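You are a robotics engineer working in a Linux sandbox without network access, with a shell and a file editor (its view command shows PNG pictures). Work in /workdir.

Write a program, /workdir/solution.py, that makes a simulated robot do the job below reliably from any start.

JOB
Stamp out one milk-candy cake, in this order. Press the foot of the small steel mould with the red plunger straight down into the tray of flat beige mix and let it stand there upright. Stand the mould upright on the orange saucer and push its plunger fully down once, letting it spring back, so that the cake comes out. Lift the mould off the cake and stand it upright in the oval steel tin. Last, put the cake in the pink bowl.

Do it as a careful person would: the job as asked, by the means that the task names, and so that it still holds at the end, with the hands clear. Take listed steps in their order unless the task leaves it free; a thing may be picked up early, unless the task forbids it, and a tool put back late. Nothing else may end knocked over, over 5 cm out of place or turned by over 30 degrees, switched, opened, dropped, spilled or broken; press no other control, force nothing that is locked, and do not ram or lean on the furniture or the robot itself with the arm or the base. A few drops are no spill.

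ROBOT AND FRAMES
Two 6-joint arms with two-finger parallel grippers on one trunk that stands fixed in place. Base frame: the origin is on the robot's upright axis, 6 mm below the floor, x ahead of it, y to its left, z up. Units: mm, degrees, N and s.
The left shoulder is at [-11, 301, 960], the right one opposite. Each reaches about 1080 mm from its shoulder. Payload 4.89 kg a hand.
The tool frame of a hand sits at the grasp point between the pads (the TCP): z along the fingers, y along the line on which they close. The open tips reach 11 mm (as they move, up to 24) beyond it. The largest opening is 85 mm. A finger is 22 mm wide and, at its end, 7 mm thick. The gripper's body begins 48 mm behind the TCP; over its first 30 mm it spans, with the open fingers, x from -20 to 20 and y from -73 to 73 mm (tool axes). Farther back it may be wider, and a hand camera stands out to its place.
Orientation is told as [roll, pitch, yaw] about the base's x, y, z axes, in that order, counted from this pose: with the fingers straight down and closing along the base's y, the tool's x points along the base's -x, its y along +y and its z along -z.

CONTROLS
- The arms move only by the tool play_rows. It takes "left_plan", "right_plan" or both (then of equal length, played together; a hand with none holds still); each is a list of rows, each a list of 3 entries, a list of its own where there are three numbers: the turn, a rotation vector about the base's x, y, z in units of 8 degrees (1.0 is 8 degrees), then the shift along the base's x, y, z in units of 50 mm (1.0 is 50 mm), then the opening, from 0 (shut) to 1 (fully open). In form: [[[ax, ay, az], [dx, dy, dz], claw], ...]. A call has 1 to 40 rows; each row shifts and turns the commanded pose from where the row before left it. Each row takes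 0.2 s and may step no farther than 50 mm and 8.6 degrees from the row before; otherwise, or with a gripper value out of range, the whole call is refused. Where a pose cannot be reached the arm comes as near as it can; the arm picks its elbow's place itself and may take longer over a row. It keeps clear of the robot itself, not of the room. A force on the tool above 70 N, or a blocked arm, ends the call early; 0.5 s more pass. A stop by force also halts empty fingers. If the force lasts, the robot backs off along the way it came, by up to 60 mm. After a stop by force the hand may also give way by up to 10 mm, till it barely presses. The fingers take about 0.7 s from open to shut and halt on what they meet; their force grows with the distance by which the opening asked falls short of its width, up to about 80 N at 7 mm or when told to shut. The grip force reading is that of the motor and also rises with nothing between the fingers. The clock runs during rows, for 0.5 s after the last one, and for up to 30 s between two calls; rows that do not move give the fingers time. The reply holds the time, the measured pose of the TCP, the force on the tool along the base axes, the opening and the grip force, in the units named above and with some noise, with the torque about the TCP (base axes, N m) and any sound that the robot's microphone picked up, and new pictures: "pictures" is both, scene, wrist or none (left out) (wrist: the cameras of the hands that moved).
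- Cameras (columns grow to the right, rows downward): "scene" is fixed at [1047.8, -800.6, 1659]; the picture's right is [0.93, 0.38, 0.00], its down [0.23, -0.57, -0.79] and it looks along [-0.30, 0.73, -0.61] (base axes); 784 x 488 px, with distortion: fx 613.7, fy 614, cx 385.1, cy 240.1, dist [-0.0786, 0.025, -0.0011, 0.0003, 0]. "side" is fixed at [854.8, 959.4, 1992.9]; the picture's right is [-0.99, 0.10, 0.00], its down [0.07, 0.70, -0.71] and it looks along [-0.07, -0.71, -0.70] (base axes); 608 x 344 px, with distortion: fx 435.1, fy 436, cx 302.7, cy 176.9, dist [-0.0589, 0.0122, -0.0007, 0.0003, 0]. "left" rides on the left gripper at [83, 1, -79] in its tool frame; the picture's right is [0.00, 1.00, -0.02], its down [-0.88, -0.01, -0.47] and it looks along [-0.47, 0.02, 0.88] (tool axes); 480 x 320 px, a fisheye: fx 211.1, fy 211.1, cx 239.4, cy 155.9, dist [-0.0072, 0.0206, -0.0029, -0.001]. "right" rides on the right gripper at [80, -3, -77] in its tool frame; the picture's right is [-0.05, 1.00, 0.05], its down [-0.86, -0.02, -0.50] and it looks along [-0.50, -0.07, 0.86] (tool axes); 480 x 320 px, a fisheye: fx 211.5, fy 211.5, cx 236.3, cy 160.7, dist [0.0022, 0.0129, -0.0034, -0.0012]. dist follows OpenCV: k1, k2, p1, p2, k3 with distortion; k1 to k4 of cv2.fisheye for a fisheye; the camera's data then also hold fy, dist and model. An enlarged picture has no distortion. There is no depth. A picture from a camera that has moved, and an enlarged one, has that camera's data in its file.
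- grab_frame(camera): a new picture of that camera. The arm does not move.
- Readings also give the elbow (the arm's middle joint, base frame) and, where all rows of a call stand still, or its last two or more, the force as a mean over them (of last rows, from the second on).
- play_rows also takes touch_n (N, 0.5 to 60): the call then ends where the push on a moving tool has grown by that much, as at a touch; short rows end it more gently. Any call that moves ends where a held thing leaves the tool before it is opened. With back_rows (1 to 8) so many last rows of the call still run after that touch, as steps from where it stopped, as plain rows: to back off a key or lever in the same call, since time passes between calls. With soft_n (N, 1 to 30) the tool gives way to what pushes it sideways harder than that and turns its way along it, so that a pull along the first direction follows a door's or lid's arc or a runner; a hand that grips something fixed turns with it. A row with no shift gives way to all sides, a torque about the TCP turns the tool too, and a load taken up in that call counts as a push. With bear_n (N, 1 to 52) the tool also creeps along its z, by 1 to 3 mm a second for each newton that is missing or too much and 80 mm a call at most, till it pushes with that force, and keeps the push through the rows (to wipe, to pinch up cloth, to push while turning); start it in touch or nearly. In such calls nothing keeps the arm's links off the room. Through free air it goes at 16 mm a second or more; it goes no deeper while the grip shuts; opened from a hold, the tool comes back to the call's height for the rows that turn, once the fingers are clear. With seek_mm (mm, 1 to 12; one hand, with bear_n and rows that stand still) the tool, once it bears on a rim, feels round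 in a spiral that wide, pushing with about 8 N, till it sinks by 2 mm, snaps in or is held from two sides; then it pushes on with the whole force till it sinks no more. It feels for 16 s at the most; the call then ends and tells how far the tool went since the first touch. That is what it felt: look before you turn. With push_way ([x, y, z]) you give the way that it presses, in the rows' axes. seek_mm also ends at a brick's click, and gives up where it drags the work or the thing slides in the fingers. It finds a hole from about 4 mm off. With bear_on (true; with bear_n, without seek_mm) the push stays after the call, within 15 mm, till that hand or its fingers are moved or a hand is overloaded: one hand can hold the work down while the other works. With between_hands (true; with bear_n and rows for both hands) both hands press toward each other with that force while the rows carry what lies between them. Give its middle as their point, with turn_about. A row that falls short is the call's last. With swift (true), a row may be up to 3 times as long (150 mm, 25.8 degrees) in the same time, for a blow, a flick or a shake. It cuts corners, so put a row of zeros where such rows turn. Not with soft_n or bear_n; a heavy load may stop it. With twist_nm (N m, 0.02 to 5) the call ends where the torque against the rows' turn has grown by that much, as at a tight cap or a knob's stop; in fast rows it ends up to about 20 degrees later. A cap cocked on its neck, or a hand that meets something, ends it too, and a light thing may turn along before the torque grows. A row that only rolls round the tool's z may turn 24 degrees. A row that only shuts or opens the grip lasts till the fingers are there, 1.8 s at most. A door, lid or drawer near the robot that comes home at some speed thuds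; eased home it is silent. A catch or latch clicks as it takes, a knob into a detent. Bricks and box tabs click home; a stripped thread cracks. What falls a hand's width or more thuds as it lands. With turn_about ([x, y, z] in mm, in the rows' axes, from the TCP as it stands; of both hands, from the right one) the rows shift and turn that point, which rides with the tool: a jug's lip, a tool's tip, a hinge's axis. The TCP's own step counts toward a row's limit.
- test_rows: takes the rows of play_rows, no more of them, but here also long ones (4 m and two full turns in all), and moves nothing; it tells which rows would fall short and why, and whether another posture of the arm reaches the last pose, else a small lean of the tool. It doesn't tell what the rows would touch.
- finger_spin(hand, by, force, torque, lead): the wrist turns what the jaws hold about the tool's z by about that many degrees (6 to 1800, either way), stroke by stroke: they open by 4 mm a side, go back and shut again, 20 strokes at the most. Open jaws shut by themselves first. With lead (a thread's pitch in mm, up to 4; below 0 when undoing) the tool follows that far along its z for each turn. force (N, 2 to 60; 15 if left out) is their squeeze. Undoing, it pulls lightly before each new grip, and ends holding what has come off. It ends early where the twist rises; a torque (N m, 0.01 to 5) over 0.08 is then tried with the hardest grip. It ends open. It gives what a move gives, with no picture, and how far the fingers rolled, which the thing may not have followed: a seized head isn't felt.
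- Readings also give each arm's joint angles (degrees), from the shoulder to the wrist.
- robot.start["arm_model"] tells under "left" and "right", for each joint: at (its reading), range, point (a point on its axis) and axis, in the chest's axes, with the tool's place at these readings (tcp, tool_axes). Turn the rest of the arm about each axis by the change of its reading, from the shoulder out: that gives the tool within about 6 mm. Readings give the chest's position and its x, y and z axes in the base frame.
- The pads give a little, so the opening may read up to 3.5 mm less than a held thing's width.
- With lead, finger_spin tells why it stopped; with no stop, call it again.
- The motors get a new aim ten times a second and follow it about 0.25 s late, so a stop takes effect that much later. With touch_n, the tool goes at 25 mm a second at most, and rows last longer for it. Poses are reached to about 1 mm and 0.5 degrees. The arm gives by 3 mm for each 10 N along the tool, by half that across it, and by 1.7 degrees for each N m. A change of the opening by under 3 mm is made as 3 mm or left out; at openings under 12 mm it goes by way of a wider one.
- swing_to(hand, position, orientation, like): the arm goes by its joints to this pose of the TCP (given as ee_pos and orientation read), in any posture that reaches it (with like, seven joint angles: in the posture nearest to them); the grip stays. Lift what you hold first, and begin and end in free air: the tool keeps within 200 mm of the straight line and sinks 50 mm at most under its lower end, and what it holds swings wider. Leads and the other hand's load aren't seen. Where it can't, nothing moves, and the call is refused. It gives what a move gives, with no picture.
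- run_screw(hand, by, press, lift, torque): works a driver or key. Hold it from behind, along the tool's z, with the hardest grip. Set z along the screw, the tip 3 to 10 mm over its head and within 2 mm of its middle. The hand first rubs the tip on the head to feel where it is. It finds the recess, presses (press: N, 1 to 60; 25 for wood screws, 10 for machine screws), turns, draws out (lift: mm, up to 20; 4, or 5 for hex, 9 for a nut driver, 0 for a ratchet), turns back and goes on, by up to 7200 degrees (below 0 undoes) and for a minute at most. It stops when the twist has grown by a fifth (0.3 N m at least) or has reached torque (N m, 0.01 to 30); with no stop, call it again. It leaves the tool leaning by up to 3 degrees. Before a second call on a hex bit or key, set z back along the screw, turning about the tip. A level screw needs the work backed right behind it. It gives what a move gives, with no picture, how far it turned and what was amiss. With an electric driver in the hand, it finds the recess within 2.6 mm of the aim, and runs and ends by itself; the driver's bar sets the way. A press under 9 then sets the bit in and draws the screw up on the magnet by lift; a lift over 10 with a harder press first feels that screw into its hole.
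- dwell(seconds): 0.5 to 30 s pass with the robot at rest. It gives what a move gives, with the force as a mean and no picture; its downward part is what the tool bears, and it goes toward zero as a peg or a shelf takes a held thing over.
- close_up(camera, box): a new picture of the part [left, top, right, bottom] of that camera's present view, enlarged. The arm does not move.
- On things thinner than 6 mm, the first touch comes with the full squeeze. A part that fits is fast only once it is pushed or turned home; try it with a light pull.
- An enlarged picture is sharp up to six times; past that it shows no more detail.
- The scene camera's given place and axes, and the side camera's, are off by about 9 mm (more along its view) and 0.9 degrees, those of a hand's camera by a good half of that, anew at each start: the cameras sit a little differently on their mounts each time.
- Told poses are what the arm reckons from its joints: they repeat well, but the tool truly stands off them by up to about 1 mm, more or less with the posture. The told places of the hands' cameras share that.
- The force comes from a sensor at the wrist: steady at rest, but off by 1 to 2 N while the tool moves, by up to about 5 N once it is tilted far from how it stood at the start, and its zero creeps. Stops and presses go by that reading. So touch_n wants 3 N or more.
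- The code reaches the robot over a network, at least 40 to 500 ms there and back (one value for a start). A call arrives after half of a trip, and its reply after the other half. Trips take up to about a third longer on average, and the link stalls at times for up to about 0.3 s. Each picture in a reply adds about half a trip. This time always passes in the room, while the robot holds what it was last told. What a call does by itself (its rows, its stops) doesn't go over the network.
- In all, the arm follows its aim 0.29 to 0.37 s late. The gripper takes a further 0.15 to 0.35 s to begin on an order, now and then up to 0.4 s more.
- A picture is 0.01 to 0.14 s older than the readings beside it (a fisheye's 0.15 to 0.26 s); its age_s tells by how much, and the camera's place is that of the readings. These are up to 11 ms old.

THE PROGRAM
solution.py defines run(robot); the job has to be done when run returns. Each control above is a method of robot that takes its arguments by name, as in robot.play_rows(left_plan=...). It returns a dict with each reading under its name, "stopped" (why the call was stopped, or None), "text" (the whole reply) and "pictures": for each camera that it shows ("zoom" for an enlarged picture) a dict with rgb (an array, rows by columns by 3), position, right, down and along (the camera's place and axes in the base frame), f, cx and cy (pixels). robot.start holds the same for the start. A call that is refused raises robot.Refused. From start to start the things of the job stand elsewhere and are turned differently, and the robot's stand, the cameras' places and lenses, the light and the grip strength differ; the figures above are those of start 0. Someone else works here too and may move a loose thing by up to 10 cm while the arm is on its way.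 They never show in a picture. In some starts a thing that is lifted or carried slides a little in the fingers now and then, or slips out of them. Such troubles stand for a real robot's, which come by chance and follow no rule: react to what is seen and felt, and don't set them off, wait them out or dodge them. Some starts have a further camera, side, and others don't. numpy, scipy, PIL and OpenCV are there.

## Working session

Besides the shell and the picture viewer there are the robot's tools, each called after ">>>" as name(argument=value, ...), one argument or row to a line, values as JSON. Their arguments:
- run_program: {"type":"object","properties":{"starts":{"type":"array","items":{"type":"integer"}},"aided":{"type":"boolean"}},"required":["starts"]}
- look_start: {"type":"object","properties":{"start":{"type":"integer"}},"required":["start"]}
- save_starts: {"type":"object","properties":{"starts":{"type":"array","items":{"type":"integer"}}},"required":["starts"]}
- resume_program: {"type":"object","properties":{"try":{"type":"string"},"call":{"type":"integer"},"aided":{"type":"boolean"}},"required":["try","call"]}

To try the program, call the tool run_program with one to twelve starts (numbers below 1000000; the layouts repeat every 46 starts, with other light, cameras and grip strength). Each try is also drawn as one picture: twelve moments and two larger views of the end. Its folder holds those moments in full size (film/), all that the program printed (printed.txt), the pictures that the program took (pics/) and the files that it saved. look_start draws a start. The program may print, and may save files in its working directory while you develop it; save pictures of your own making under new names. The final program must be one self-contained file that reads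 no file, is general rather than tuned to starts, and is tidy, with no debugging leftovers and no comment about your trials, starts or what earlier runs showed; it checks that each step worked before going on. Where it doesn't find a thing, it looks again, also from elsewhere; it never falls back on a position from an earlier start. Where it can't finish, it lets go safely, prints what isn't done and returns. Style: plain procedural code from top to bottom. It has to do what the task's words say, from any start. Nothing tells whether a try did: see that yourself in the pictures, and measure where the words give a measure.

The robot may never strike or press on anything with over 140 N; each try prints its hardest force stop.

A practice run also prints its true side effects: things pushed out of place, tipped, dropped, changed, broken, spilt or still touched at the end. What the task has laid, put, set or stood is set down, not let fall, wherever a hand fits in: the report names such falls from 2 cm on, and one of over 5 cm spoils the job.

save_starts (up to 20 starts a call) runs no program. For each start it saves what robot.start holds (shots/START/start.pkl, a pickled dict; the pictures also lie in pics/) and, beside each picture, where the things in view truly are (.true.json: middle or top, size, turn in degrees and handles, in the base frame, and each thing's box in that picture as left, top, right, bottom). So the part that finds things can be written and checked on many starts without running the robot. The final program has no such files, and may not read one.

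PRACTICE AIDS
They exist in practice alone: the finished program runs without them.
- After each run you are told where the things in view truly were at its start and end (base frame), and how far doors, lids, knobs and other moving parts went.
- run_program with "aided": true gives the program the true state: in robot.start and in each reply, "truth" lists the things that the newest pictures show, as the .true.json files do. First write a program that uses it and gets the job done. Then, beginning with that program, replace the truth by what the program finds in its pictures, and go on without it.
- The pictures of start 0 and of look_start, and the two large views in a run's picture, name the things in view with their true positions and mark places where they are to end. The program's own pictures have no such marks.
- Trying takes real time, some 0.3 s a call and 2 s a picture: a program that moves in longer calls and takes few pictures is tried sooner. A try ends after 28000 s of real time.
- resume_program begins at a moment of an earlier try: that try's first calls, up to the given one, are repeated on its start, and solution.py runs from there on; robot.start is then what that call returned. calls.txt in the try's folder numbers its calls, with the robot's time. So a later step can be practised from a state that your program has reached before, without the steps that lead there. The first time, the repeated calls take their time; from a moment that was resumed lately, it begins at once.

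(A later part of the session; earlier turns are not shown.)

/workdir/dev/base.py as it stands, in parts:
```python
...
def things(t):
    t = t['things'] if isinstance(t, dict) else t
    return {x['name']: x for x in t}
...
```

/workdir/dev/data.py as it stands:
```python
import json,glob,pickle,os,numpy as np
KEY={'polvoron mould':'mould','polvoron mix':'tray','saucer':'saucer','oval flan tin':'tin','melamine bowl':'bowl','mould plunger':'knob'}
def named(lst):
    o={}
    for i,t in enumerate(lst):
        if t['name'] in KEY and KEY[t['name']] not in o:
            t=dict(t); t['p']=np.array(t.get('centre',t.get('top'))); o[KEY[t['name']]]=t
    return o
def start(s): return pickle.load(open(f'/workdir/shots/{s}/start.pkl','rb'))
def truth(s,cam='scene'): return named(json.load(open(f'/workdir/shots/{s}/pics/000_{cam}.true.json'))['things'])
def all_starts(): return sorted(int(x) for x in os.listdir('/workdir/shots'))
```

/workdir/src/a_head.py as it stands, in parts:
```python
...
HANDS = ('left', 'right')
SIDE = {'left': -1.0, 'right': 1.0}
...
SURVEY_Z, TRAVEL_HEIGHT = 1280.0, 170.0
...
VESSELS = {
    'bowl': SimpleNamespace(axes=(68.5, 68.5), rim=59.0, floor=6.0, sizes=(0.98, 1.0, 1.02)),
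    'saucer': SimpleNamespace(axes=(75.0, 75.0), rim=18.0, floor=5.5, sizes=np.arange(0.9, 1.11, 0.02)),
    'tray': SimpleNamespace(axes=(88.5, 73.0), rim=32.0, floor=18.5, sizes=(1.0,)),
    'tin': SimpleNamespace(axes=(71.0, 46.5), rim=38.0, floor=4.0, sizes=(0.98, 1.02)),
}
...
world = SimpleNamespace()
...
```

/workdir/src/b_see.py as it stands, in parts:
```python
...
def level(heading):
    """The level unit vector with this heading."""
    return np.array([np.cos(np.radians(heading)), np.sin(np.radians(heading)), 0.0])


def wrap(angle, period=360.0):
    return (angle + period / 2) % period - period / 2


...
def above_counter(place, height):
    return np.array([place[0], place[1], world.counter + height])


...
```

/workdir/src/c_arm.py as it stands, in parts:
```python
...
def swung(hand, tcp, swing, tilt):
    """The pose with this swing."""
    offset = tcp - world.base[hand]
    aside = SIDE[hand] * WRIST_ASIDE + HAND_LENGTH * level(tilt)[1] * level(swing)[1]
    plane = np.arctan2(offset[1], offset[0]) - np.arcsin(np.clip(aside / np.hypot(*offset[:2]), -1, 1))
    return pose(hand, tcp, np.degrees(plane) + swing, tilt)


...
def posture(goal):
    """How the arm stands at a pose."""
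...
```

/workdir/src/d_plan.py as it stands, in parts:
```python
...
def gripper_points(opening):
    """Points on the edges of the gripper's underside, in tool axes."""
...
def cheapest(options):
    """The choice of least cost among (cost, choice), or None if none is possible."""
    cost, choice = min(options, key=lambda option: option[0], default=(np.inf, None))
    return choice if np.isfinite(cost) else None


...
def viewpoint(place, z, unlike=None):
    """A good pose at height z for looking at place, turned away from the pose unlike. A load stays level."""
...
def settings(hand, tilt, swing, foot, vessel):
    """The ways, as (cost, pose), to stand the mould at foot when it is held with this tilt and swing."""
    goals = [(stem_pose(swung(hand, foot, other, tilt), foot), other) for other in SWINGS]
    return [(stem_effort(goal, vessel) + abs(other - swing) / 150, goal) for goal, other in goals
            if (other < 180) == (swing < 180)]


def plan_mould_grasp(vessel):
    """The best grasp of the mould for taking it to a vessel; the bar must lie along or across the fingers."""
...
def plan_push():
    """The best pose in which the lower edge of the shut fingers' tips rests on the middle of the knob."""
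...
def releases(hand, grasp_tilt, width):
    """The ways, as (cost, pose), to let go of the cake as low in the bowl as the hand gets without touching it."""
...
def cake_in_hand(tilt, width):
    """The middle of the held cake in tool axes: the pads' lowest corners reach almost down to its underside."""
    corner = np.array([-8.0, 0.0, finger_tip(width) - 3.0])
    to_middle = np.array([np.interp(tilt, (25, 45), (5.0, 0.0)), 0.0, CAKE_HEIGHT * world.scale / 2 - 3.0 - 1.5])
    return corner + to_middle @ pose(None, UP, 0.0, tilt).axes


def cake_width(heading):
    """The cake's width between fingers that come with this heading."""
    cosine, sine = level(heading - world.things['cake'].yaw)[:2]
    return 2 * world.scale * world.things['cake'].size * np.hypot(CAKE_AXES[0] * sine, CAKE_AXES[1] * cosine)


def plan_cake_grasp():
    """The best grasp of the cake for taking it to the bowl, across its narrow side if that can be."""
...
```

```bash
    """Close on the cake in small steps until the fingers just hold it. Returns its width."""
    asked = width + 1.0
    while asked > width - 6:
        reading, force = grip(hand, asked)
        print('pinch', round(width, 1), round(asked, 1), reading, force)
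        if force > 2.0 and reading > asked + 0.6:
            return reading
        asked = reading - 1.2 if force > 0.8 else asked - 0.8
        grip(hand, reading + 7)
    raise Mishap('the fingers did not meet the cake')


def pick_cake():
    for _ in range(TRIES):
        grasp = required(plan_cake_grasp(), 'bring the cake to the bowl')
        width = cake_width(grasp.heading)
        world.opening[grasp.hand] = LOOK_OPENING
        travel(station(grasp, world.things['cake'].place, world.counter + TRAVEL_HEIGHT))
        if unmoved(grasp.hand, 'cake', 2):
            break
    world.opening[grasp.hand] = width + 12
    glide(moved(grasp, UP * 30), 25.0)
    look(grasp.hand, 'cake', world.things['cake'].place)
    glide(moved(grasp, UP * 4), touch_n=5)
    touched = feel_down(grasp.hand, 12, 3)
    print('floor', touched, (hand_pose(grasp.hand).tcp - grasp.tcp).round(1), world.reading[grasp.hand + '_force'])
    glide(moved(grasp, UP * (hand_pose(grasp.hand).tcp[2] + 3.0 - grasp.tcp[2])))
    width = pinch(grasp.hand, width)
    world.holder, world.held = grasp.hand, 'cake'
    glide(moved(grasp, UP * 25), 5.0)
    rise(grasp.hand)
    return grasp, width


def set_cake(grasp, width):
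    hand = grasp.hand
    for _ in range(TRIES):
        side = posture(hand_pose(hand)).swing < 180
        options = [option for option in releases(hand, grasp.tilt, width) if (posture(option[1]).swing < 180) == side]
        goal = required(cheapest(options), 'reach into the bowl')
        before = world.things['bowl'].place
        travel(station(goal, before, world.counter + TRAVEL_HEIGHT))
        if unmoved(hand, 'bowl', 2):
            break
    goal = moved(goal, world.things['bowl'].place - before)
    print('release', hand, grasp.tilt, goal.tilt, (goal.tcp + goal.axes @ cake_in_hand(grasp.tilt, width) - world.things['bowl'].place - UP * CAKE_HEIGHT * world.scale / 2).round(1))
    glide(moved(goal, UP * (world.counter + 110 - goal.tcp[2])), 20.0)
    picture(hand)
    glide(goal, 4.0, touch_n=4)
    picture(hand)
    let_go(hand, width + 8)
    glide(moved(goal, UP * (world.counter + 110 - goal.tcp[2])), 10.0)
    world.opening[hand] = LOOK_OPENING
    travel(station(goal, before, world.counter + TRAVEL_HEIGHT))
    look(hand, 'cake', before)


def put_cake_in_bowl():
    set_cake(*pick_cake())


def run(robot):
    start = robot.start
    world.robot, world.reading = robot, start
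    world.base = {hand: np.add(start['chest position'], start['arm_model'][hand]['point'][0]) for hand in HANDS}
    world.opening = {hand: FULL_OPENING for hand in HANDS}
    world.gripper = gripper_points(STEM_OPENING)
    world.parked, world.camera_error, world.things = set(), {}, {}
    world.holder = world.held = None
    world.scale = 0.95
    world.counter = COUNTER_HEIGHT * world.scale
    survey()
    stand_mould('tray', 10)
    stand_mould('saucer', 4)
    push_plunger()
    stand_mould('tin', 4)
    put_cake_in_bowl()
    for hand in set(HANDS) - world.parked:
        park(hand)
E
cat >> src/b_see.py <<'E'


def clutter(cam, spot):
    """Under 1 where a balanced picture shows bare tiles around a spot on the counter; more the less it does."""
    image, seen, places = top_view(cam, spot, 75, 2.5)
    near = apart(places, spot) < 65
    if not seen[near].all() or (image[near].max(1) < 0.2).any():
        return 2.0
    tone = cv2.morphologyEx(cv2.GaussianBlur(np.log(image + 0.15), (0, 0), 0.7), cv2.MORPH_CLOSE, np.ones((5, 5)))
    detail = np.abs(tone - cv2.GaussianBlur(tone, (0, 0), 3.0)).max(2)
    return float(np.percentile(detail[near], 97) / 0.03 + 20 * colour_mask(image, 'any')[near].mean())
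E
cat > dev/wrap.py <<'E'


# ================= development wrapper
import pickle as _pk, traceback as _tb, time as _time
np.set_printoptions(suppress=True, linewidth=200, precision=1)
_KEY = {'polvoron mould': 'mould', 'tray of polvoron mix': 'tray', 'oval flan tin': 'tin', 'melamine bowl': 'bowl', 'mould plunger': 'knob', 'saucer': 'saucer', 'polvoron cake': 'cake'}
_D = SimpleNamespace(calls=0, truth={}, looks=[], pics=[], t=0.0)
def _truth(r):
    seen = set()
    for t in r.get('truth') or []:
        n = _KEY.get(t['name'])
        if n is None or n in seen: continue
        t = dict(t, p=np.array(t.get('centre', t.get('top')), float)); old = _D.truth.get(n)
        if n == 'saucer' and old is not None and (apart(old['p'], t['p']) > 110 or abs(old['size'][0] - t['size'][0]) > 3): continue
        seen.add(n)
        if old is not None and n not in ('knob',) and not (n == 'mould' and (world.holder or old.get('held'))) and (np.linalg.norm(old['p'] - t['p']) > 2.5 or abs(old.get('tilt', 0) - t.get('tilt', 0)) > 2):
            print(f'  !! {n} moved {old["p"]} -> {t["p"]} tilt {t.get("tilt")} calls {old["call"]}..{_D.calls}')
        t['call'] = _D.calls; t['held'] = bool(world.holder) if hasattr(world, 'holder') else False
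        _D.truth[n] = t
class _Robot:
    def __init__(self, robot): self._r = robot; self.start = robot.start; self.Refused = robot.Refused
    def __getattr__(self, name):
        def call(**kw):
            r = getattr(self._r, name)(**kw); _D.calls += 1; _D.t = r.get('time', _D.t)
            if r.get('pictures'): _truth(r); _D.pics.append(_D.calls)
            if name == 'play_rows':
                h = 'left' if 'left_plan' in kw else 'right'
                _D.log.write(f"{_D.calls} t{_D.t} {h} n{len(kw[h + '_plan'])} {r[h + '_ee_pos']} {r[h + '_orientation']} F{r[h + '_force']} w{r[h + '_gripper_width']} gf{r[h + '_gripper_force']} q{r[h + '_joint angles']} {r['stopped']} {[l for l in r['text'].splitlines() if 'sound' in l or 'short' in l or 'heard' in l]}\n")
            return r
        return call
def _traced(fn):
    def inner(*a, **k):
        print(f'[{_D.calls} t{_D.t:.0f}] {fn.__name__}', *[x for x in a if isinstance(x, (str, int))])
        return fn(*a, **k)
    return inner
for _n in ('pick_mould', 'set_mould', 'push_plunger', 'pick_cake', 'set_cake', 'find', 'bare_spot'):
    if _n in globals(): globals()[_n] = _traced(globals()[_n])
_look = look
def look(hand, name, near):
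    n0 = len(_D.pics); ok = _look(hand, name, near); t = world.things.get(name); T = _D.truth.get(name); now = hand_pose(hand)
    o = f'   {_D.calls} look {hand[0]} {name} {ok} sw{posture(now).swing:.0f} t{now.tilt:.0f} h{now.tcp[2] - world.counter:.0f}'
    if ok:
        o += f' {t.place} yaw {t.yaw:.0f} sc {t.score:.2f} sz {getattr(t, "size", 0):.3f} d {apart(t.place, near):.1f}'
        if hasattr(t, 'knob'): o += f' kz {t.knob[2] - t.place[2] - KNOB_HEIGHT * world.scale:.1f}'
        if T is not None: o += f' | err {(t.place - T["p"])[:2]} {t.place[2] - T["foot_top_z"][0]:.1f} yaw {wrap(t.yaw - T["yaw"], 180):.0f} tilt {T["tilt"]}'
    print(o)
    _D.looks.append(dict(hand=hand, name=name, near=near, ok=ok, pics=_D.pics[n0:], truth=dict(_D.truth), counter=world.counter, scale=world.scale,
                         things={k: SimpleNamespace(**vars(v)) for k, v in world.things.items()}, pose=now, error=world.camera_error.get(hand), holder=world.holder))
    return ok
_run = run
def run(robot):
    _D.log = open('moves.txt', 'w'); _truth(robot.start)
    try:
        _run(_Robot(robot))
    except Exception:
        print(_tb.format_exc())
    print('END calls', _D.calls, 'pics', len(_D.pics), 't', _D.t, 'scale %.3f counter %.1f' % (world.scale, world.counter), world.camera_error, 'cpu %.0f' % _time.process_time())
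    _D.log.close(); _pk.dump(_D.looks, open('looks.pkl', 'wb'))
    print(' ' * 3000)
E
cat > build.sh <<'E'
#!/bin/sh
# ./build.sh [dev]
cd /workdir; cat src/*.py > solution.py; [ "$1" = dev ] && cat dev/wrap.py >> solution.py; python3 -m py_compile solution.py; rm -rf __pycache__; wc -l solution.py
E
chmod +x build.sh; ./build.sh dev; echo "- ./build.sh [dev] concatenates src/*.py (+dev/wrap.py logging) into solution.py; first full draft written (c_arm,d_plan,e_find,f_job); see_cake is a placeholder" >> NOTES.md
```

```text
1193 solution.py
```

```bash
cd /workdir && cat > dev/t5.py <<'E'
import sys,time; sys.path.insert(0,'/workdir/dev')
from data import *
exec(''.join(open(f).read() for f in sorted(glob.glob('/workdir/src/*.py'))))
def at(p):
    R=Rotation.from_matrix(p.axes@np.diag([-1.,1,-1])).as_euler('xyz',degrees=True)
    world.reading[p.hand+'_ee_pos']=p.tcp; world.reading[p.hand+'_orientation']=R
def use(p):
    for h in HANDS: at(swung(h,np.array([380,-SIDE[h]*540,1280.]),180,0))
    world.parked=set(HANDS)
    if p: at(p); world.parked.discard(p.hand)
def f(p):
    if p is None: return 'NONE'
    use(p); a=posture(p); return f'{p.hand[0]}{wrap(a.swing):.0f}/{p.tilt:.0f}/{a.span:.0f}'
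for s in (map(int,sys.argv[1:]) if sys.argv[1:] else all_starts()):
    t0=time.time(); d=start(s); T=truth(s); world.reading=dict(d)
    world.base={h:np.add(d['chest position'],d['arm_model'][h]['point'][0]) for h in HANDS}
    world.gripper=gripper_points(48); world.holder=world.held=None; world.counter=T['mould']['foot_top_z'][0]; world.scale=T['tin']['size'][0]/144
    world.things={n:SimpleNamespace(place=above_counter(T[n]['p'],VESSELS[n].floor*world.scale if n in VESSELS else 0),yaw=T[n]['yaw'],size=1.0) for n in('mould',*VESSELS)}
    use(None); o=f'{s:2d} '; m=world.things['mould']
    o+=''.join('.' if viewpoint(t.place,SURVEY_Z) else 'X' for t in world.things.values())+' '
    for v in ('tray','saucer','tin'):
        g=plan_mould_grasp(v); o+=f(g)+'>'
        p=g and cheapest(settings(g.hand,g.tilt,posture(g).swing,world.things[v].place,v)); o+=f(p)+' | '
        m.place=world.things[v].place.copy()
        if p: m.yaw+=p.heading-g.heading
        if v=='saucer': o+='P '+f(plan_push())+' | '; world.things['cake']=SimpleNamespace(place=m.place.copy(),yaw=m.yaw,size=1.0)
    t1=time.time(); g=plan_cake_grasp(); o+='C '+f(g)
    if g:
        w=cake_width(g.heading); p=cheapest([x for x in releases(g.hand,g.tilt,w) if (posture(x[1]).swing<180)==(posture(g).swing<180)]); o+=f' w{w/world.scale:.0f}>'+f(p)
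        if p: e=p.tcp+p.axes@cake_in_hand(g.tilt,w)-world.things['bowl'].place; o+=f' off {e@level(p.heading):.0f} fall {e[2]-6.75*world.scale:.0f}'
    print(o,f'{t1-t0:.0f}+{time.time()-t1:.0f}s',flush=True)
E
(python3 dev/t5.py $(seq 17 33) > /tmp/b.txt 2>&1 &) ; timeout 500 python3 dev/t5.py $(seq 0 16); sleep 15; cat /tmp/b.txt
```

```text
 0 ..... r-14/45/605>r-14/45/642 | l31/45/753>l33/45/584 | P l32/45/608 | l33/45/584>l14/45/784 | C r14/42/788 w36>r14/35/812 off 0 fall 14 1+3s
 1 ..... l23/45/524>l26/45/518 | l26/45/518>l26/45/483 | P l26/45/492 | l26/45/483>l26/45/768 | C l26/25/531 w34>l20/22/726 off 4 fall 2 2+4s
 2 ..... r-70/45/592>r-32/45/655 | l18/45/636>l20/45/508 | P l20/45/539 | l20/45/508>l20/45/751 | C l-69/25/596 w35>l-14/35/808 off 8 fall 10 2+3s
 3 ..... r-36/45/598>r-32/45/714 | l19/45/496>l20/45/585 | P l20/45/609 | l20/45/585>l20/45/706 | C l20/25/642 w34>l20/25/722 off 4 fall 2 1+4s
 4 ..... r-56/45/661>r-32/45/673 | l21/45/512>l51/45/439 | P l45/45/458 | r15/45/807>r14/45/498 | C l-57/25/455 w34>l-14/25/714 off 4 fall 2 1+5s
 5 ..... l51/45/781>l63/45/436 | l63/45/436>l87/45/378 | P l87/45/423 | l87/45/378>l32/45/760 | C l81/25/379 w34>l14/25/717 off 4 fall 2 1+4s
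 6 ..... r-42/45/667>r-39/45/581 | l14/45/647>l14/45/546 | P l14/45/571 | r-21/45/804>r-26/45/485 | C r-14/42/800 w35>r-14/35/793 off 12 fall 5 1+3s
 7 ..... l36/45/626>l39/45/482 | l39/45/482>l57/45/425 | P l51/45/430 | l57/45/425>l26/45/767 | C l38/25/436 w35>l20/25/745 off 8 fall 2 2+7s
 8 ..... r-37/45/449>r-57/45/445 | r-57/45/445>r-39/45/496 | P r-39/45/526 | r-39/45/496>r-75/45/410 | C r-110/25/678 w35>r-14/25/612 off 4 fall 2 1+5s
 9 ..... l36/45/719>l39/45/456 | l39/45/456>l63/45/386 | P l63/45/398 | l63/45/386>l20/45/767 | C l57/25/406 w34>l20/22/708 off 4 fall 2 1+5s
10 ..... r-63/45/641>r-32/45/650 | r-32/45/650>r-32/45/726 | P r-32/45/745 | r-32/45/726>r-33/45/475 | C l-63/35/508 w36>l-14/35/812 off 12 fall 7 1+5s
11 ..... l65/45/606>l45/45/444 | l45/45/444>l93/45/354 | P l93/45/386 | l93/45/354>l32/45/736 | C l135/25/434 w38>l14/22/624 off 8 fall 2 1+5s
12 ..... r-57/45/657>r-32/45/666 | r-32/45/666>r-14/45/765 | P r-14/45/774 | r-14/45/765>r-26/45/466 | C l32/25/444 w34>l20/25/770 off 8 fall 2 1+5s
13 ..... l-21/45/703>l-14/45/611 | l-14/45/611>l-14/45/381 | P l-14/45/420 | l97/45/591>l32/45/704 | C l-14/25/451 w34>l-14/40/807 off 12 fall 13 1+3s
14 ..... l36/45/578>l33/45/522 | l33/45/522>l63/45/413 | P l57/45/416 | r15/45/655>r14/45/442 | C l51/25/426 w34>l20/25/714 off 8 fall 2 1+6s
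15 ..... l51/45/493>l51/45/431 | l51/45/431>l20/45/503 | P l20/45/518 | l20/45/503>l20/45/628 | C l92/25/668 w36>l20/25/743 off 8 fall 2 1+3s
16 ..... r13/45/769>r14/45/574 | r-84/45/728>r-69/45/391 | P r-69/45/410 | r-77/45/413>r-14/45/787 | C r-63/25/409 w34>r-14/22/788 off 4 fall 2 1+4s
17 ..... r-81/45/582>r-32/45/618 | l21/45/608>l20/45/564 | P l20/45/587 | l20/45/564>NONE | C l81/35/696 w38>l14/38/812 off 8 fall 12 1+3s
18 ..... l36/45/724>l33/45/504 | l33/45/504>l57/45/416 | P l51/45/414 | l57/45/416>l32/45/702 | C l32/25/417 w44>l20/20/744 off 4 fall 5 2+5s
19 ..... l57/45/599>l75/45/414 | l75/45/414>l69/45/426 | P l69/45/469 | l69/45/426>l32/45/606 | C l63/25/449 w34>l14/25/525 off 4 fall 2 1+4s
20 ..... r-25/45/597>r-26/45/657 | l26/45/598>l26/45/590 | P l26/45/616 | l26/45/590>NONE | C l-62/25/662 w35>l-14/25/806 off 4 fall 2 1+3s
21 ..... r34/45/497>r14/45/363 | r-96/45/564>r-100/45/293 | P r-99/45/322 | r-100/45/293>r-14/45/684 | C r-135/25/350 w38>r-14/25/555 off 12 fall 3 1+4s
22 ..... l-46/45/761>l-14/45/426 | l95/45/622>l87/45/371 | P l87/45/399 | l87/45/371>l33/45/570 | C l81/25/370 w34>l14/25/628 off 8 fall 2 1+4s
23 ..... r14/45/499>r93/45/411 | r-33/45/353>r-76/45/242 | P r-76/45/267 | r-76/45/242>r-14/45/792 | C r-69/25/255 w34>r-14/22/645 off 4 fall 2 1+4s
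24 ..... r-45/45/449>r-39/45/567 | l25/45/434>l39/45/447 | P l39/45/456 | l39/45/447>l26/45/729 | C l105/25/605 w36>l20/22/635 off 8 fall 2 1+4s
25 ..... r-80/45/711>r-32/45/694 | l16/45/649>l20/45/533 | P l20/45/560 | l-90/50/616>l-14/50/804 | C l-14/42/513 w43>l-14/42/806 off 0 fall 22 1+2s
26 ..... r-63/45/532>r-39/45/564 | r-39/45/564>r-20/45/763 | P r-14/45/772 | r-20/45/763>r-26/45/478 | C l26/42/466 w34>l14/42/813 off 4 fall 17 2+3s
27 ..... r-68/45/502>r-32/45/675 | r-32/45/675>r-32/45/652 | P r-32/45/677 | r-32/45/652>r-26/45/502 | C r-26/42/644 w34>r-14/48/812 off 12 fall 17 2+3s
28 ..... r-64/45/471>r-32/45/652 | l21/45/587>l33/45/481 | P l33/45/515 | r-12/50/801>r-14/50/557 | C l26/25/529 w34>l14/25/802 off 4 fall 2 1+5s
29 ..... r-82/45/511>r-32/45/622 | r-32/45/622>r-26/45/761 | P r-14/45/765 | r-26/45/761>r-33/45/477 | C r32/35/769 w39>r14/30/801 off 8 fall 5 1+5s
30 ..... l43/45/789>l39/45/563 | l39/45/563>l39/45/493 | P l39/45/502 | l39/45/493>l14/45/787 | C l104/25/651 w36>l20/22/758 off 8 fall 2 1+5s
31 ..... l25/45/539>l63/45/436 | l63/45/436>l75/45/360 | P l81/45/427 | l75/45/360>l63/45/439 | C l75/25/389 w34>l14/25/586 off 4 fall 2 1+3s
32 ..... l43/45/638>l32/45/656 | l32/45/656>l33/45/517 | P l32/45/544 | l33/50/507>l14/50/803 | C l-45/42/493 w37>l-14/42/812 off 12 fall 14 1+2s
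33 ..... r-68/45/627>r-32/45/687 | r-32/45/687>r-26/45/747 | P r-26/45/752 | r-26/45/747>r-26/45/572 | C l32/25/422 w35>l20/25/756 off 8 fall 3 1+5s
```

>>> run_program(
  starts=[24,0,23],
  aided=true,
)

```text
start 24: the program ran to its end; ended at 307 s after 137 calls; force stops 0; side effects: none; picture: runs/009_start24/film.png
truly, at the start (base frame, mm): polvoron mould middle [670.0, -171.0, 851.0], turned 67.0 degrees; polvoron mix top [653.0, 98.0, 827.0], turned -180.0 degrees; saucer middle [727.0, 438.0, 820.0], turned 46.0 degrees; mould plunger middle [670.0, -171.0, 907.0], slid to -0.0 (shut 0.0, open 11.0); oval flan tin middle [720.0, -288.0, 828.0], turned 131.0 degrees; melamine bowl middle [797.0, 72.0, 837.0], turned -166.0 degrees; tray of polvoron mix middle [653.0, 98.0, 825.0], turned -180.0 degrees; ice block middle [764.0, -126.0, 831.0], turned -132.0 degrees; ice block middle [792.0, -95.0, 831.0], turned -132.0 degrees; ice tub middle [793.0, -124.0, 825.0], turned -132.0 degrees; ice block middle [810.0, -138.0, 831.0], turned -132.0 degrees; saucer middle [797.0, 225.0, 820.0], turned -180.0 degrees; garlic clove middle [850.0, -248.0, 817.0], turned -86.0 degrees
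truly, at the end (base frame, mm): polvoron mould middle [724.0, -287.0, 854.0], turned 74.0 degrees; polvoron mix top [653.0, 98.0, 827.0], turned -180.0 degrees; saucer middle [727.0, 438.0, 820.0], turned 46.0 degrees; mould plunger middle [724.0, -287.0, 911.0], slid to -0.0 (shut 0.0, open 11.0); oval flan tin middle [720.0, -288.0, 828.0], turned 131.0 degrees; melamine bowl middle [797.0, 72.0, 837.0], turned -166.0 degrees
truly, parts that move: mould plunger slides from 0 (shut) to 11 (open) mm: -0 at the start, -0 to 11.2 on the way, -0 at the end; bowl cabinet right drawer slides from 0 (shut) to 306 (open) mm: 0 at the start, 0 to 0 on the way, 0 at the end; bowl cabinet left drawer slides from 0 (shut) to 306 (open) mm: 0 at the start, 0 to 0 on the way, 0 at the end; baking cabinet right drawer slides from 0 (shut) to 306 (open) mm: 59.5 at the start, 59.5 to 59.5 on the way, 59.5 at the end; sealer time dial turns from 0 (shut) to 240 (open) degrees: 0 at the start, 0 to 0 on the way, 0 at the end; baking cabinet left drawer slides from 0 (shut) to 306 (open) mm: 0 at the start, 0 to 0 on the way, 0 at the end; ice crusher lid turns from 0 (shut) to 110 (open) degrees: -0 at the start, -0 to -0 on the way, -0 at the end; ice crusher crank turns from 0 (shut) to 360 (open) degrees: 0 at the start, 0 to 0 on the way, 0 at the end

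start 0: the program ran to its end; ended at 314 s after 153 calls; force stops 0; side effects: none; picture: runs/009_start0/film.png
truly, at the start (base frame, mm): polvoron mould middle [887.0, -245.0, 973.0], turned 172.0 degrees; polvoron mix top [878.0, -102.0, 947.0], turned -180.0 degrees; saucer middle [842.0, 261.0, 938.0], turned 79.0 degrees; mould plunger middle [887.0, -245.0, 1038.0], slid to -0.0 (shut 0.0, open 13.0); oval flan tin middle [758.0, -330.0, 947.0], turned -111.0 degrees; melamine bowl middle [1050.0, -121.0, 958.0], turned -169.0 degrees
truly, at the end (base frame, mm): polvoron mould middle [759.0, -332.0, 977.0], turned 154.0 degrees; polvoron mix top [878.0, -102.0, 947.0], turned -180.0 degrees; saucer middle [842.0, 261.0, 938.0], turned 79.0 degrees; mould plunger middle [759.0, -332.0, 1042.0], slid to -0.0 (shut 0.0, open 13.0); oval flan tin middle [758.0, -330.0, 947.0], turned -111.0 degrees; melamine bowl middle [1049.0, -121.0, 958.0], turned -169.0 degrees
truly, parts that move: mould plunger slides from 0 (shut) to 13 (open) mm: -0 at the start, -0 to 12.1 on the way, -0 at the end; ice crusher lid turns from 0 (shut) to 110 (open) degrees: -0 at the start, -0 to -0 on the way, -0 at the end; bowl cabinet left drawer slides from 0 (shut) to 345 (open) mm: 63.3 at the start, 63.3 to 63.3 on the way, 63.3 at the end; bowl cabinet right drawer slides from 0 (shut) to 345 (open) mm: 0 at the start, 0 to 0 on the way, 0 at the end; ice crusher crank turns from 0 (shut) to 360 (open) degrees: 0 at the start, 0 to 0 on the way, 0 at the end; baking cabinet right drawer slides from 0 (shut) to 345 (open) mm: 0 at the start, 0 to 0 on the way, 0 at the end; sealer time dial turns from 0 (shut) to 240 (open) degrees: 0 at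 the start, 0 to 0 on the way, 0 at the end; baking cabinet left drawer slides from 0 (shut) to 345 (open) mm: 49.7 at the start, 49.7 to 49.7 on the way, 49.7 at the end

start 23: the program ran to its end; ended at 67 s after 27 calls; force stops 0; side effects: none; picture: runs/009_start23/film.png
truly, at the start (base frame, mm): polvoron mould middle [318.0, -1143.0, 849.0], turned 13.0 degrees; polvoron mix top [315.0, -943.0, 826.0], turned -166.0 degrees; saucer middle [403.0, -584.0, 818.0], turned 66.0 degrees; mould plunger middle [318.0, -1143.0, 906.0], slid to -0.0 (shut 0.0, open 11.0); oval flan tin middle [286.0, -1439.0, 826.0], turned -91.0 degrees; melamine bowl middle [618.0, -1039.0, 836.0], turned -4.0 degrees; sealer arm middle [813.0, -379.0, 993.0], turned to -0.0 degrees (shut 0.0, open 50.0); lined paper pouch middle [635.0, -626.0, 810.0], its own corners [[569.0, -575.0, 810.0], [562.0, -668.0, 810.0], [702.0, -678.0, 810.0], [709.0, -585.0, 810.0]], 100% lying open; sealer time dial middle [718.0, -546.0, 844.0], turned to 0.0 degrees (shut 0.0, open 240.0)
truly, at the end (base frame, mm): polvoron mould middle [318.0, -1143.0, 849.0], turned 13.0 degrees; polvoron mix top [315.0, -943.0, 826.0], turned -166.0 degrees; saucer middle [403.0, -584.0, 818.0], turned 66.0 degrees; mould plunger middle [318.0, -1143.0, 906.0], slid to -0.0 (shut 0.0, open 11.0); oval flan tin middle [286.0, -1439.0, 826.0], turned -91.0 degrees; melamine bowl middle [618.0, -1039.0, 836.0], turned -4.0 degrees
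truly, parts that move: mould plunger slides from 0 (shut) to 11 (open) mm: -0 at the start, -0 to -0 on the way, -0 at the end; sealer arm turns from 0 (shut) to 50 (open) degrees: -0 at the start, -0 to -0 on the way, -0 at the end; sealer time dial turns from 0 (shut) to 240 (open) degrees: 0 at the start, 0 to 0 on the way, 0 at the end; ice crusher lid turns from 0 (shut) to 110 (open) degrees: -0 at the start, -0 to -0 on the way, -0 at the end; ice crusher crank turns from 0 (shut) to 360 (open) degrees: 0 at the start, 0 to 0 on the way, 0 at the end
```

```bash
cd /workdir && for s in 24 0 23; do echo == $s; grep -v '^ *$' runs/009_start$s/printed.txt | cut -c1-190; done
```

```text
== 24
   17 look l mould True sw41 t45 h469 [ 670.5 -169.1  811.1] yaw 66 sc 0.50 sz 0.000 d 0.3 kz 0.1 | err [0.5 1.9] 0.1 yaw -1 tilt 0
[17 t39] find tin
   19 look l tin True sw36 t45 h468 [ 723.9 -282.9  814.7] yaw 126 sc 0.58 sz 0.980 d 18.6 | err [3.9 5.1] 3.7 yaw -5 tilt 0
[19 t44] find bowl
   21 look l bowl True sw39 t45 h469 [796.7  78.8 816.5] yaw 0 sc 0.58 sz 1.000 d 32.8 | err [-0.3  6.8] 5.5 yaw -14 tilt 0
[21 t49] find tray
   23 look l tray True sw43 t25 h469 [651.4 101.4 827.5] yaw 0 sc 0.71 sz 1.000 d 25.3 | err [-1.6  3.4] 16.5 yaw 0 tilt 0
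[23 t52] find saucer
   25 look l saucer True sw29 t25 h468 [726.4 442.4 816. ] yaw 0 sc 0.67 sz 1.020 d 30.1 | err [-0.6  4.4] 5.0 yaw -46 tilt 0
[25 t57] pick_mould tray
   28 look l mould True sw17 t45 h170 [ 669.4 -170.3  811.1] yaw 66 sc 0.59 sz 0.000 d 1.6 kz -0.1 | err [-0.6  0.7] 0.1 yaw -1 tilt 0
   31 look l mould True sw15 t45 h100 [ 669.  -170.8  811.1] yaw 66 sc 0.58 sz 0.000 d 0.6 kz -1.0 | err [-1.   0.2] 0.1 yaw -1 tilt 0
[36 t81] set_mould left tray 10
   38 look l tray True sw47 t45 h169 [651.5  98.9 827.5] yaw 0 sc 0.62 sz 1.000 d 2.5 | err [-1.5  0.9] 16.5 yaw 0 tilt 0
slide [-0.4 -0.1  1.4]
touch at [-0.2 -0.5  1.1] [-0.3, 0.9, -0.2] stopped in row 11 (left hand): the force on the tool changed by as much as was asked; the commanded pose now lies on the row's line, as far along 
   47 look l mould True sw47 t45 h170 [651.9  99.  827.5] yaw 103 sc 0.69 sz 0.000 d 0.4 kz 0.8 | err [-0.1  0. ] -0.5 yaw 0 tilt 0
[47 t105] pick_mould saucer
   50 look l mould True sw48 t45 h170 [651.9  99.1 827.5] yaw 103 sc 0.69 sz 0.000 d 0.1 kz 1.1 | err [-0.1  0.1] -0.5 yaw 0 tilt 0
   53 look l mould True sw44 t45 h117 [651.6  98.7 827.5] yaw 105 sc 0.61 sz 0.000 d 0.6 kz -0.5 | err [-0.4 -0.3] -0.5 yaw 2 tilt 0
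[58 t127] set_mould left saucer 4
   60 look l saucer True sw48 t45 h170 [725.2 438.7 816. ] yaw 0 sc 0.66 sz 1.040 d 3.9 | err [-1.8  0.7] 5.0 yaw -46 tilt 0
slide [ 0.  -0.3  0.8]
touch at [ 0.7  0.1 -0.8] [-0.4, 1.0, 0.4] stopped in row 11 (left hand): the force on the tool changed by as much as was asked; the commanded pose now lies on the row's line, as far along a
   69 look l mould True sw48 t45 h170 [725.8 439.6 816. ] yaw 132 sc 0.70 sz 0.000 d 1.0 kz 0.5 | err [-1.2  0.6] 0.0 yaw 0 tilt 0
[69 t150] push_plunger
   72 look l mould True sw42 t45 h159 [726.2 439.5 816. ] yaw 131 sc 0.57 sz 0.000 d 0.4 kz -0.6 | err [-0.8  0.5] 0.0 yaw -1 tilt 0
plunger True 11.1 11.2 [-0.5, 1.6, 1.5]
   79 look l mould True sw42 t45 h159 [726.2 439.6 816. ] yaw 131 sc 0.55 sz 0.000 d 0.1 kz -0.7 | err [-0.8  0.6] 0.0 yaw -1 tilt 0
[79 t171] pick_mould tin
   82 look l mould True sw46 t45 h169 [725.8 439.7 816. ] yaw 132 sc 0.69 sz 0.000 d 0.4 kz 0.4 | err [-1.2  0.7] 0.0 yaw 0 tilt 0
   85 look l mould True sw40 t45 h105 [725.9 439.1 816. ] yaw 133 sc 0.66 sz 0.000 d 0.6 kz -1.0 | err [-1.1  0.1] 0.0 yaw 1 tilt 0
[90 t192] set_mould left tin 4
   93 look l tin True sw30 t45 h170 [ 722.6 -286.7  814.7] yaw 126 sc 0.75 sz 0.980 d 4.0 | err [2.6 1.3] 3.7 yaw -5 tilt 0
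slide [-0.2  0.1  0.1]
touch at [ 0.2 -0.4 -0.1] [0.1, 1.4, -0.7] stopped in row 11 (left hand): the force on the tool changed by as much as was asked; the commanded pose now lies on the row's line, as far along a
   102 look l mould True sw31 t45 h171 [ 723.1 -286.6  814.7] yaw 73 sc 0.53 sz 0.000 d 0.5 kz 1.3 | err [-0.9  0.4] -0.3 yaw -1 tilt 0
[102 t222] pick_cake
   106 look l cake True sw108 t25 h170 [726.2 439.6 816. ] yaw 131 sc 1.00 sz 1.000 d 0.0
   109 look l cake True sw104 t25 h62 [726.2 439.6 816. ] yaw 131 sc 1.00 sz 1.000 d 0.0
floor True [-0.2  0.1 -2. ] [-0.3, 0.1, 1.2]
pinch 31.7 32.7 33.2 0.0
pinch 31.7 31.9 32.3 0.1
pinch 31.7 31.1 31.3 0.0
pinch 31.7 30.3 31.3 3.4
[121 t268] set_cake
   124 look l bowl True sw22 t22 h169 [799.2  75.  816.5] yaw 0 sc 0.70 sz 0.980 d 4.5 | err [2.2 3. ] 5.5 yaw -14 tilt 0
   126 look l bowl True sw21 t23 h170 [797.9  75.  816.5] yaw 0 sc 0.70 sz 1.000 d 1.3 | err [0.9 3. ] 5.5 yaw -14 tilt 0
release left 25.0 22.5 [8.  0.3 2.3]
   135 look l cake True sw21 t23 h170 [799.2  75.  816.5] yaw 131 sc 1.00 sz 1.000 d 0.0
END calls 137 pics 57 t 306.6 scale 0.884 counter 811.1 {'left': array([-3.8,  1.8,  4.3])} cpu 28
== 0
   17 look r mould True sw327 t45 h355 [ 887.7 -241.8  925.3] yaw 171 sc 0.27 sz 0.000 d 0.1 kz 1.3 | err [0.7 3.2] -2.7 yaw -1 tilt 0
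[17 t33] find tin
   19 look r tin True sw324 t25 h354 [ 760.9 -326.9  929.4] yaw 66 sc 0.86 sz 0.980 d 24.0 | err [2.9 3.1] 1.4 yaw -3 tilt 0
[19 t36] find bowl
   21 look r bowl True sw335 t45 h355 [1052.8 -116.4  931.4] yaw 0 sc 0.70 sz 0.980 d 27.6 | err [2.8 4.6] 3.4 yaw -11 tilt 0
[21 t40] find tray
   23 look r tray True sw333 t45 h354 [875.2 -96.7 944. ] yaw 0 sc 0.73 sz 1.000 d 30.2 | err [-2.8  5.3] 16.0 yaw 0 tilt 0
[23 t42] find saucer
   28 look l saucer True sw36 t45 h354 [839.8 258.8 930.9] yaw 0 sc 0.67 sz 0.920 d 65.6 | err [-2.2 -2.2] 2.9 yaw -79 tilt 0
[28 t62] pick_mould tray
   35 look r mould True sw341 t45 h170 [ 887.3 -243.8  925.3] yaw 170 sc 0.19 sz 0.000 d 2.1 kz 2.1 | err [0.3 1.2] -2.7 yaw -2 tilt 0
   38 look r mould True sw344 t45 h103 [ 887.4 -244.9  925.3] yaw 171 sc 0.25 sz 0.000 d 1.1 kz 1.6 | err [0.4 0.1] -2.7 yaw -1 tilt 0
[43 t98] set_mould right tray 10
   45 look r tray True sw336 t45 h169 [877.7 -99.2 944. ] yaw 0 sc 0.68 sz 1.000 d 3.5 | err [-0.3  2.8] 16.0 yaw 0 tilt 0
slide [ 0.5 -0.3 -0.1]
touch at [-0.   0.3  0.3] [-1.7, 0.1, 2.9] stopped in row 13 (right hand): the force on the tool changed by as much as was asked; the commanded pose now lies on the row's line, as far along 
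   54 look r mould True sw337 t45 h170 [877.9 -98.  944. ] yaw 175 sc 0.31 sz 0.000 d 1.2 kz 2.2 | err [0.9 1. ] -3.0 yaw -3 tilt 0
[54 t118] pick_mould saucer
   61 look l mould True sw27 t45 h170 [ 875.6 -100.1  944. ] yaw 175 sc 0.29 sz 0.000 d 3.1 kz 0.3 | err [-1.4 -1.1] -3.0 yaw -3 tilt 0
   64 look l mould True sw25 t45 h122 [875.8 -99.7 944. ] yaw 175 sc 0.23 sz 0.000 d 0.5 kz 0.1 | err [-1.2 -0.7] -3.0 yaw -3 tilt 0
[69 t153] set_mould left saucer 4
   71 look l saucer True sw31 t45 h170 [841.  260.  930.9] yaw 0 sc 0.57 sz 0.920 d 1.7 | err [-1. -1.] 2.9 yaw -79 tilt 0
slide [ 0.  -0.1  0.6]
touch at [-0.1 -0.  -0.2] [1.1, -1.1, 0.2] stopped in row 10 (left hand): the force on the tool changed by as much as was asked; the commanded pose now lies on the row's line, as far along a
   80 look l mould True sw31 t45 h170 [840.4 258.9 930.9] yaw 22 sc 0.36 sz 0.000 d 1.2 kz -1.2 | err [-1.6 -2.1] -3.1 yaw 0 tilt 0
[80 t174] push_plunger
   83 look l mould True sw35 t45 h173 [840.6 259.2 930.9] yaw 20 sc 0.47 sz 0.000 d 0.3 kz -2.6 | err [-1.4 -1.8] -3.1 yaw -2 tilt 0
plunger True 10.3 12.8 [1.9, -1.1, 1.5]
   91 look l mould True sw35 t45 h173 [841.2 259.7 930.9] yaw 20 sc 0.46 sz 0.000 d 0.8 kz -1.8 | err [-0.8 -1.3] -3.1 yaw -2 tilt 0
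[91 t191] pick_mould tin
   94 look l mould True sw33 t45 h170 [840.9 259.  930.9] yaw 22 sc 0.35 sz 0.000 d 0.8 kz -1.6 | err [-1.1 -2. ] -3.1 yaw 0 tilt 0
   97 look l mould True sw30 t45 h110 [841.2 259.9 930.9] yaw 20 sc 0.37 sz 0.000 d 1.0 kz -1.0 | err [-0.8 -1.1] -3.1 yaw -2 tilt 0
[102 t208] set_mould left tin 4
   104 look l tin True sw16 t45 h170 [ 758.4 -331.9  929.4] yaw 72 sc 0.71 sz 0.980 d 5.6 | err [ 0.4 -1.9] 1.4 yaw 3 tilt 0
slide [-0.3 -0.4  0.5]
touch at [-0.5 -0.3 -0.3] [-0.2, -0.4, 0.9] stopped in row 11 (left hand): the force on the tool changed by as much as was asked; the commanded pose now lies on the row's line, as far along 
   113 look l mould True sw16 t45 h170 [ 756.8 -332.8  929.4] yaw 153 sc 0.24 sz 0.000 d 1.8 kz 0.1 | err [-2.2 -0.8] -3.6 yaw -1 tilt 0
[113 t231] pick_cake
   118 look r cake True sw16 t42 h169 [841.2 259.7 930.9] yaw 20 sc 1.00 sz 1.000 d 0.0
   121 look r cake True sw14 t43 h60 [841.2 259.7 930.9] yaw 20 sc 1.00 sz 1.000 d 0.0
floor True [ 0.1 -0.5  0.8] [-0.3, 1.1, 1.2]
pinch 36.6 37.6 37.2 0.1
pinch 36.6 36.8 37.2 0.0
pinch 36.6 36.0 36.1 0.1
pinch 36.6 35.2 35.7 1.9
pinch 36.6 34.5 35.7 4.7
[135 t282] set_cake
   138 look r bowl True sw15 t35 h170 [1050.3 -117.7  931.4] yaw 0 sc 0.61 sz 1.000 d 2.8 | err [0.3 3.3] 3.4 yaw -11 tilt 0
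   140 look r bowl True sw15 t35 h171 [1049.1 -118.9  931.4] yaw 0 sc 0.63 sz 1.000 d 1.7 | err [-0.9  2.1] 3.4 yaw -11 tilt 0
release right 42.5 35.0 [-3.7 -1.5 14.6]
   151 look r cake True sw16 t35 h170 [1050.3 -117.7  931.4] yaw 20 sc 1.00 sz 1.000 d 0.0
END calls 153 pics 58 t 313.9 scale 1.008 counter 925.3 {'right': array([-4.7,  3. ,  2.9]), 'left': array([ 2.9, -1.3, -4.6])} cpu 29
== 23
   17 look r mould True sw22 t25 h472 [  315.7 -1141.7   808.2] yaw 11 sc 0.44 sz 0.000 d 0.3 kz -1.6 | err [-2.3  1.3] -0.8 yaw -2 tilt 0
[17 t34] find tin
   19 look r tin True sw20 t45 h472 [  284.6 -1439.3   811.7] yaw 96 sc 0.63 sz 0.980 d 42.0 | err [-1.4 -0.3] 2.7 yaw 7 tilt 0
[19 t38] find bowl
   21 look r bowl True sw16 t25 h472 [  619.1 -1038.    813.5] yaw 0 sc 0.84 sz 0.980 d 57.5 | err [1.1 1. ] 4.5 yaw 4 tilt 0
[21 t44] find tray
   23 look r tray True sw95 t25 h472 [ 320.7 -942.   824.6] yaw 12 sc 0.71 sz 1.000 d 41.7
[23 t48] find saucer
Traceback (most recent call last):
  File "solution.py", line 1188, in run
    _run(_Robot(robot))
    ~~~~^^^^^^^^^^^^^^^
  File "solution.py", line 1127, in run
    survey()
    ~~~~~~^^
  File "solution.py", line 893, in survey
    find(name)
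    ~~~~^^^^^^
  File "solution.py", line 1168, in inner
    return fn(*a, **k)
  File "solution.py", line 815, in find
    travel(view)
    ~~~~~~^^^^^^
  File "solution.py", line 501, in travel
    glide(goal, 30.0 if world.holder else 45.0)
    ~~~~~^^^^^^^^^^^^^^^^^^^^^^^^^^^^^^^^^^^^^^
  File "solution.py", line 479, in glide
    raise Mishap(f'the {goal.hand} hand fell {miss:.0f} mm short')
<run_path>.Mishap: the left hand fell 189 mm short
END calls 27 pics 15 t 66.9 scale 0.890 counter 808.2 {'right': array([0.3, 0.8, 1.9])} cpu 17
```

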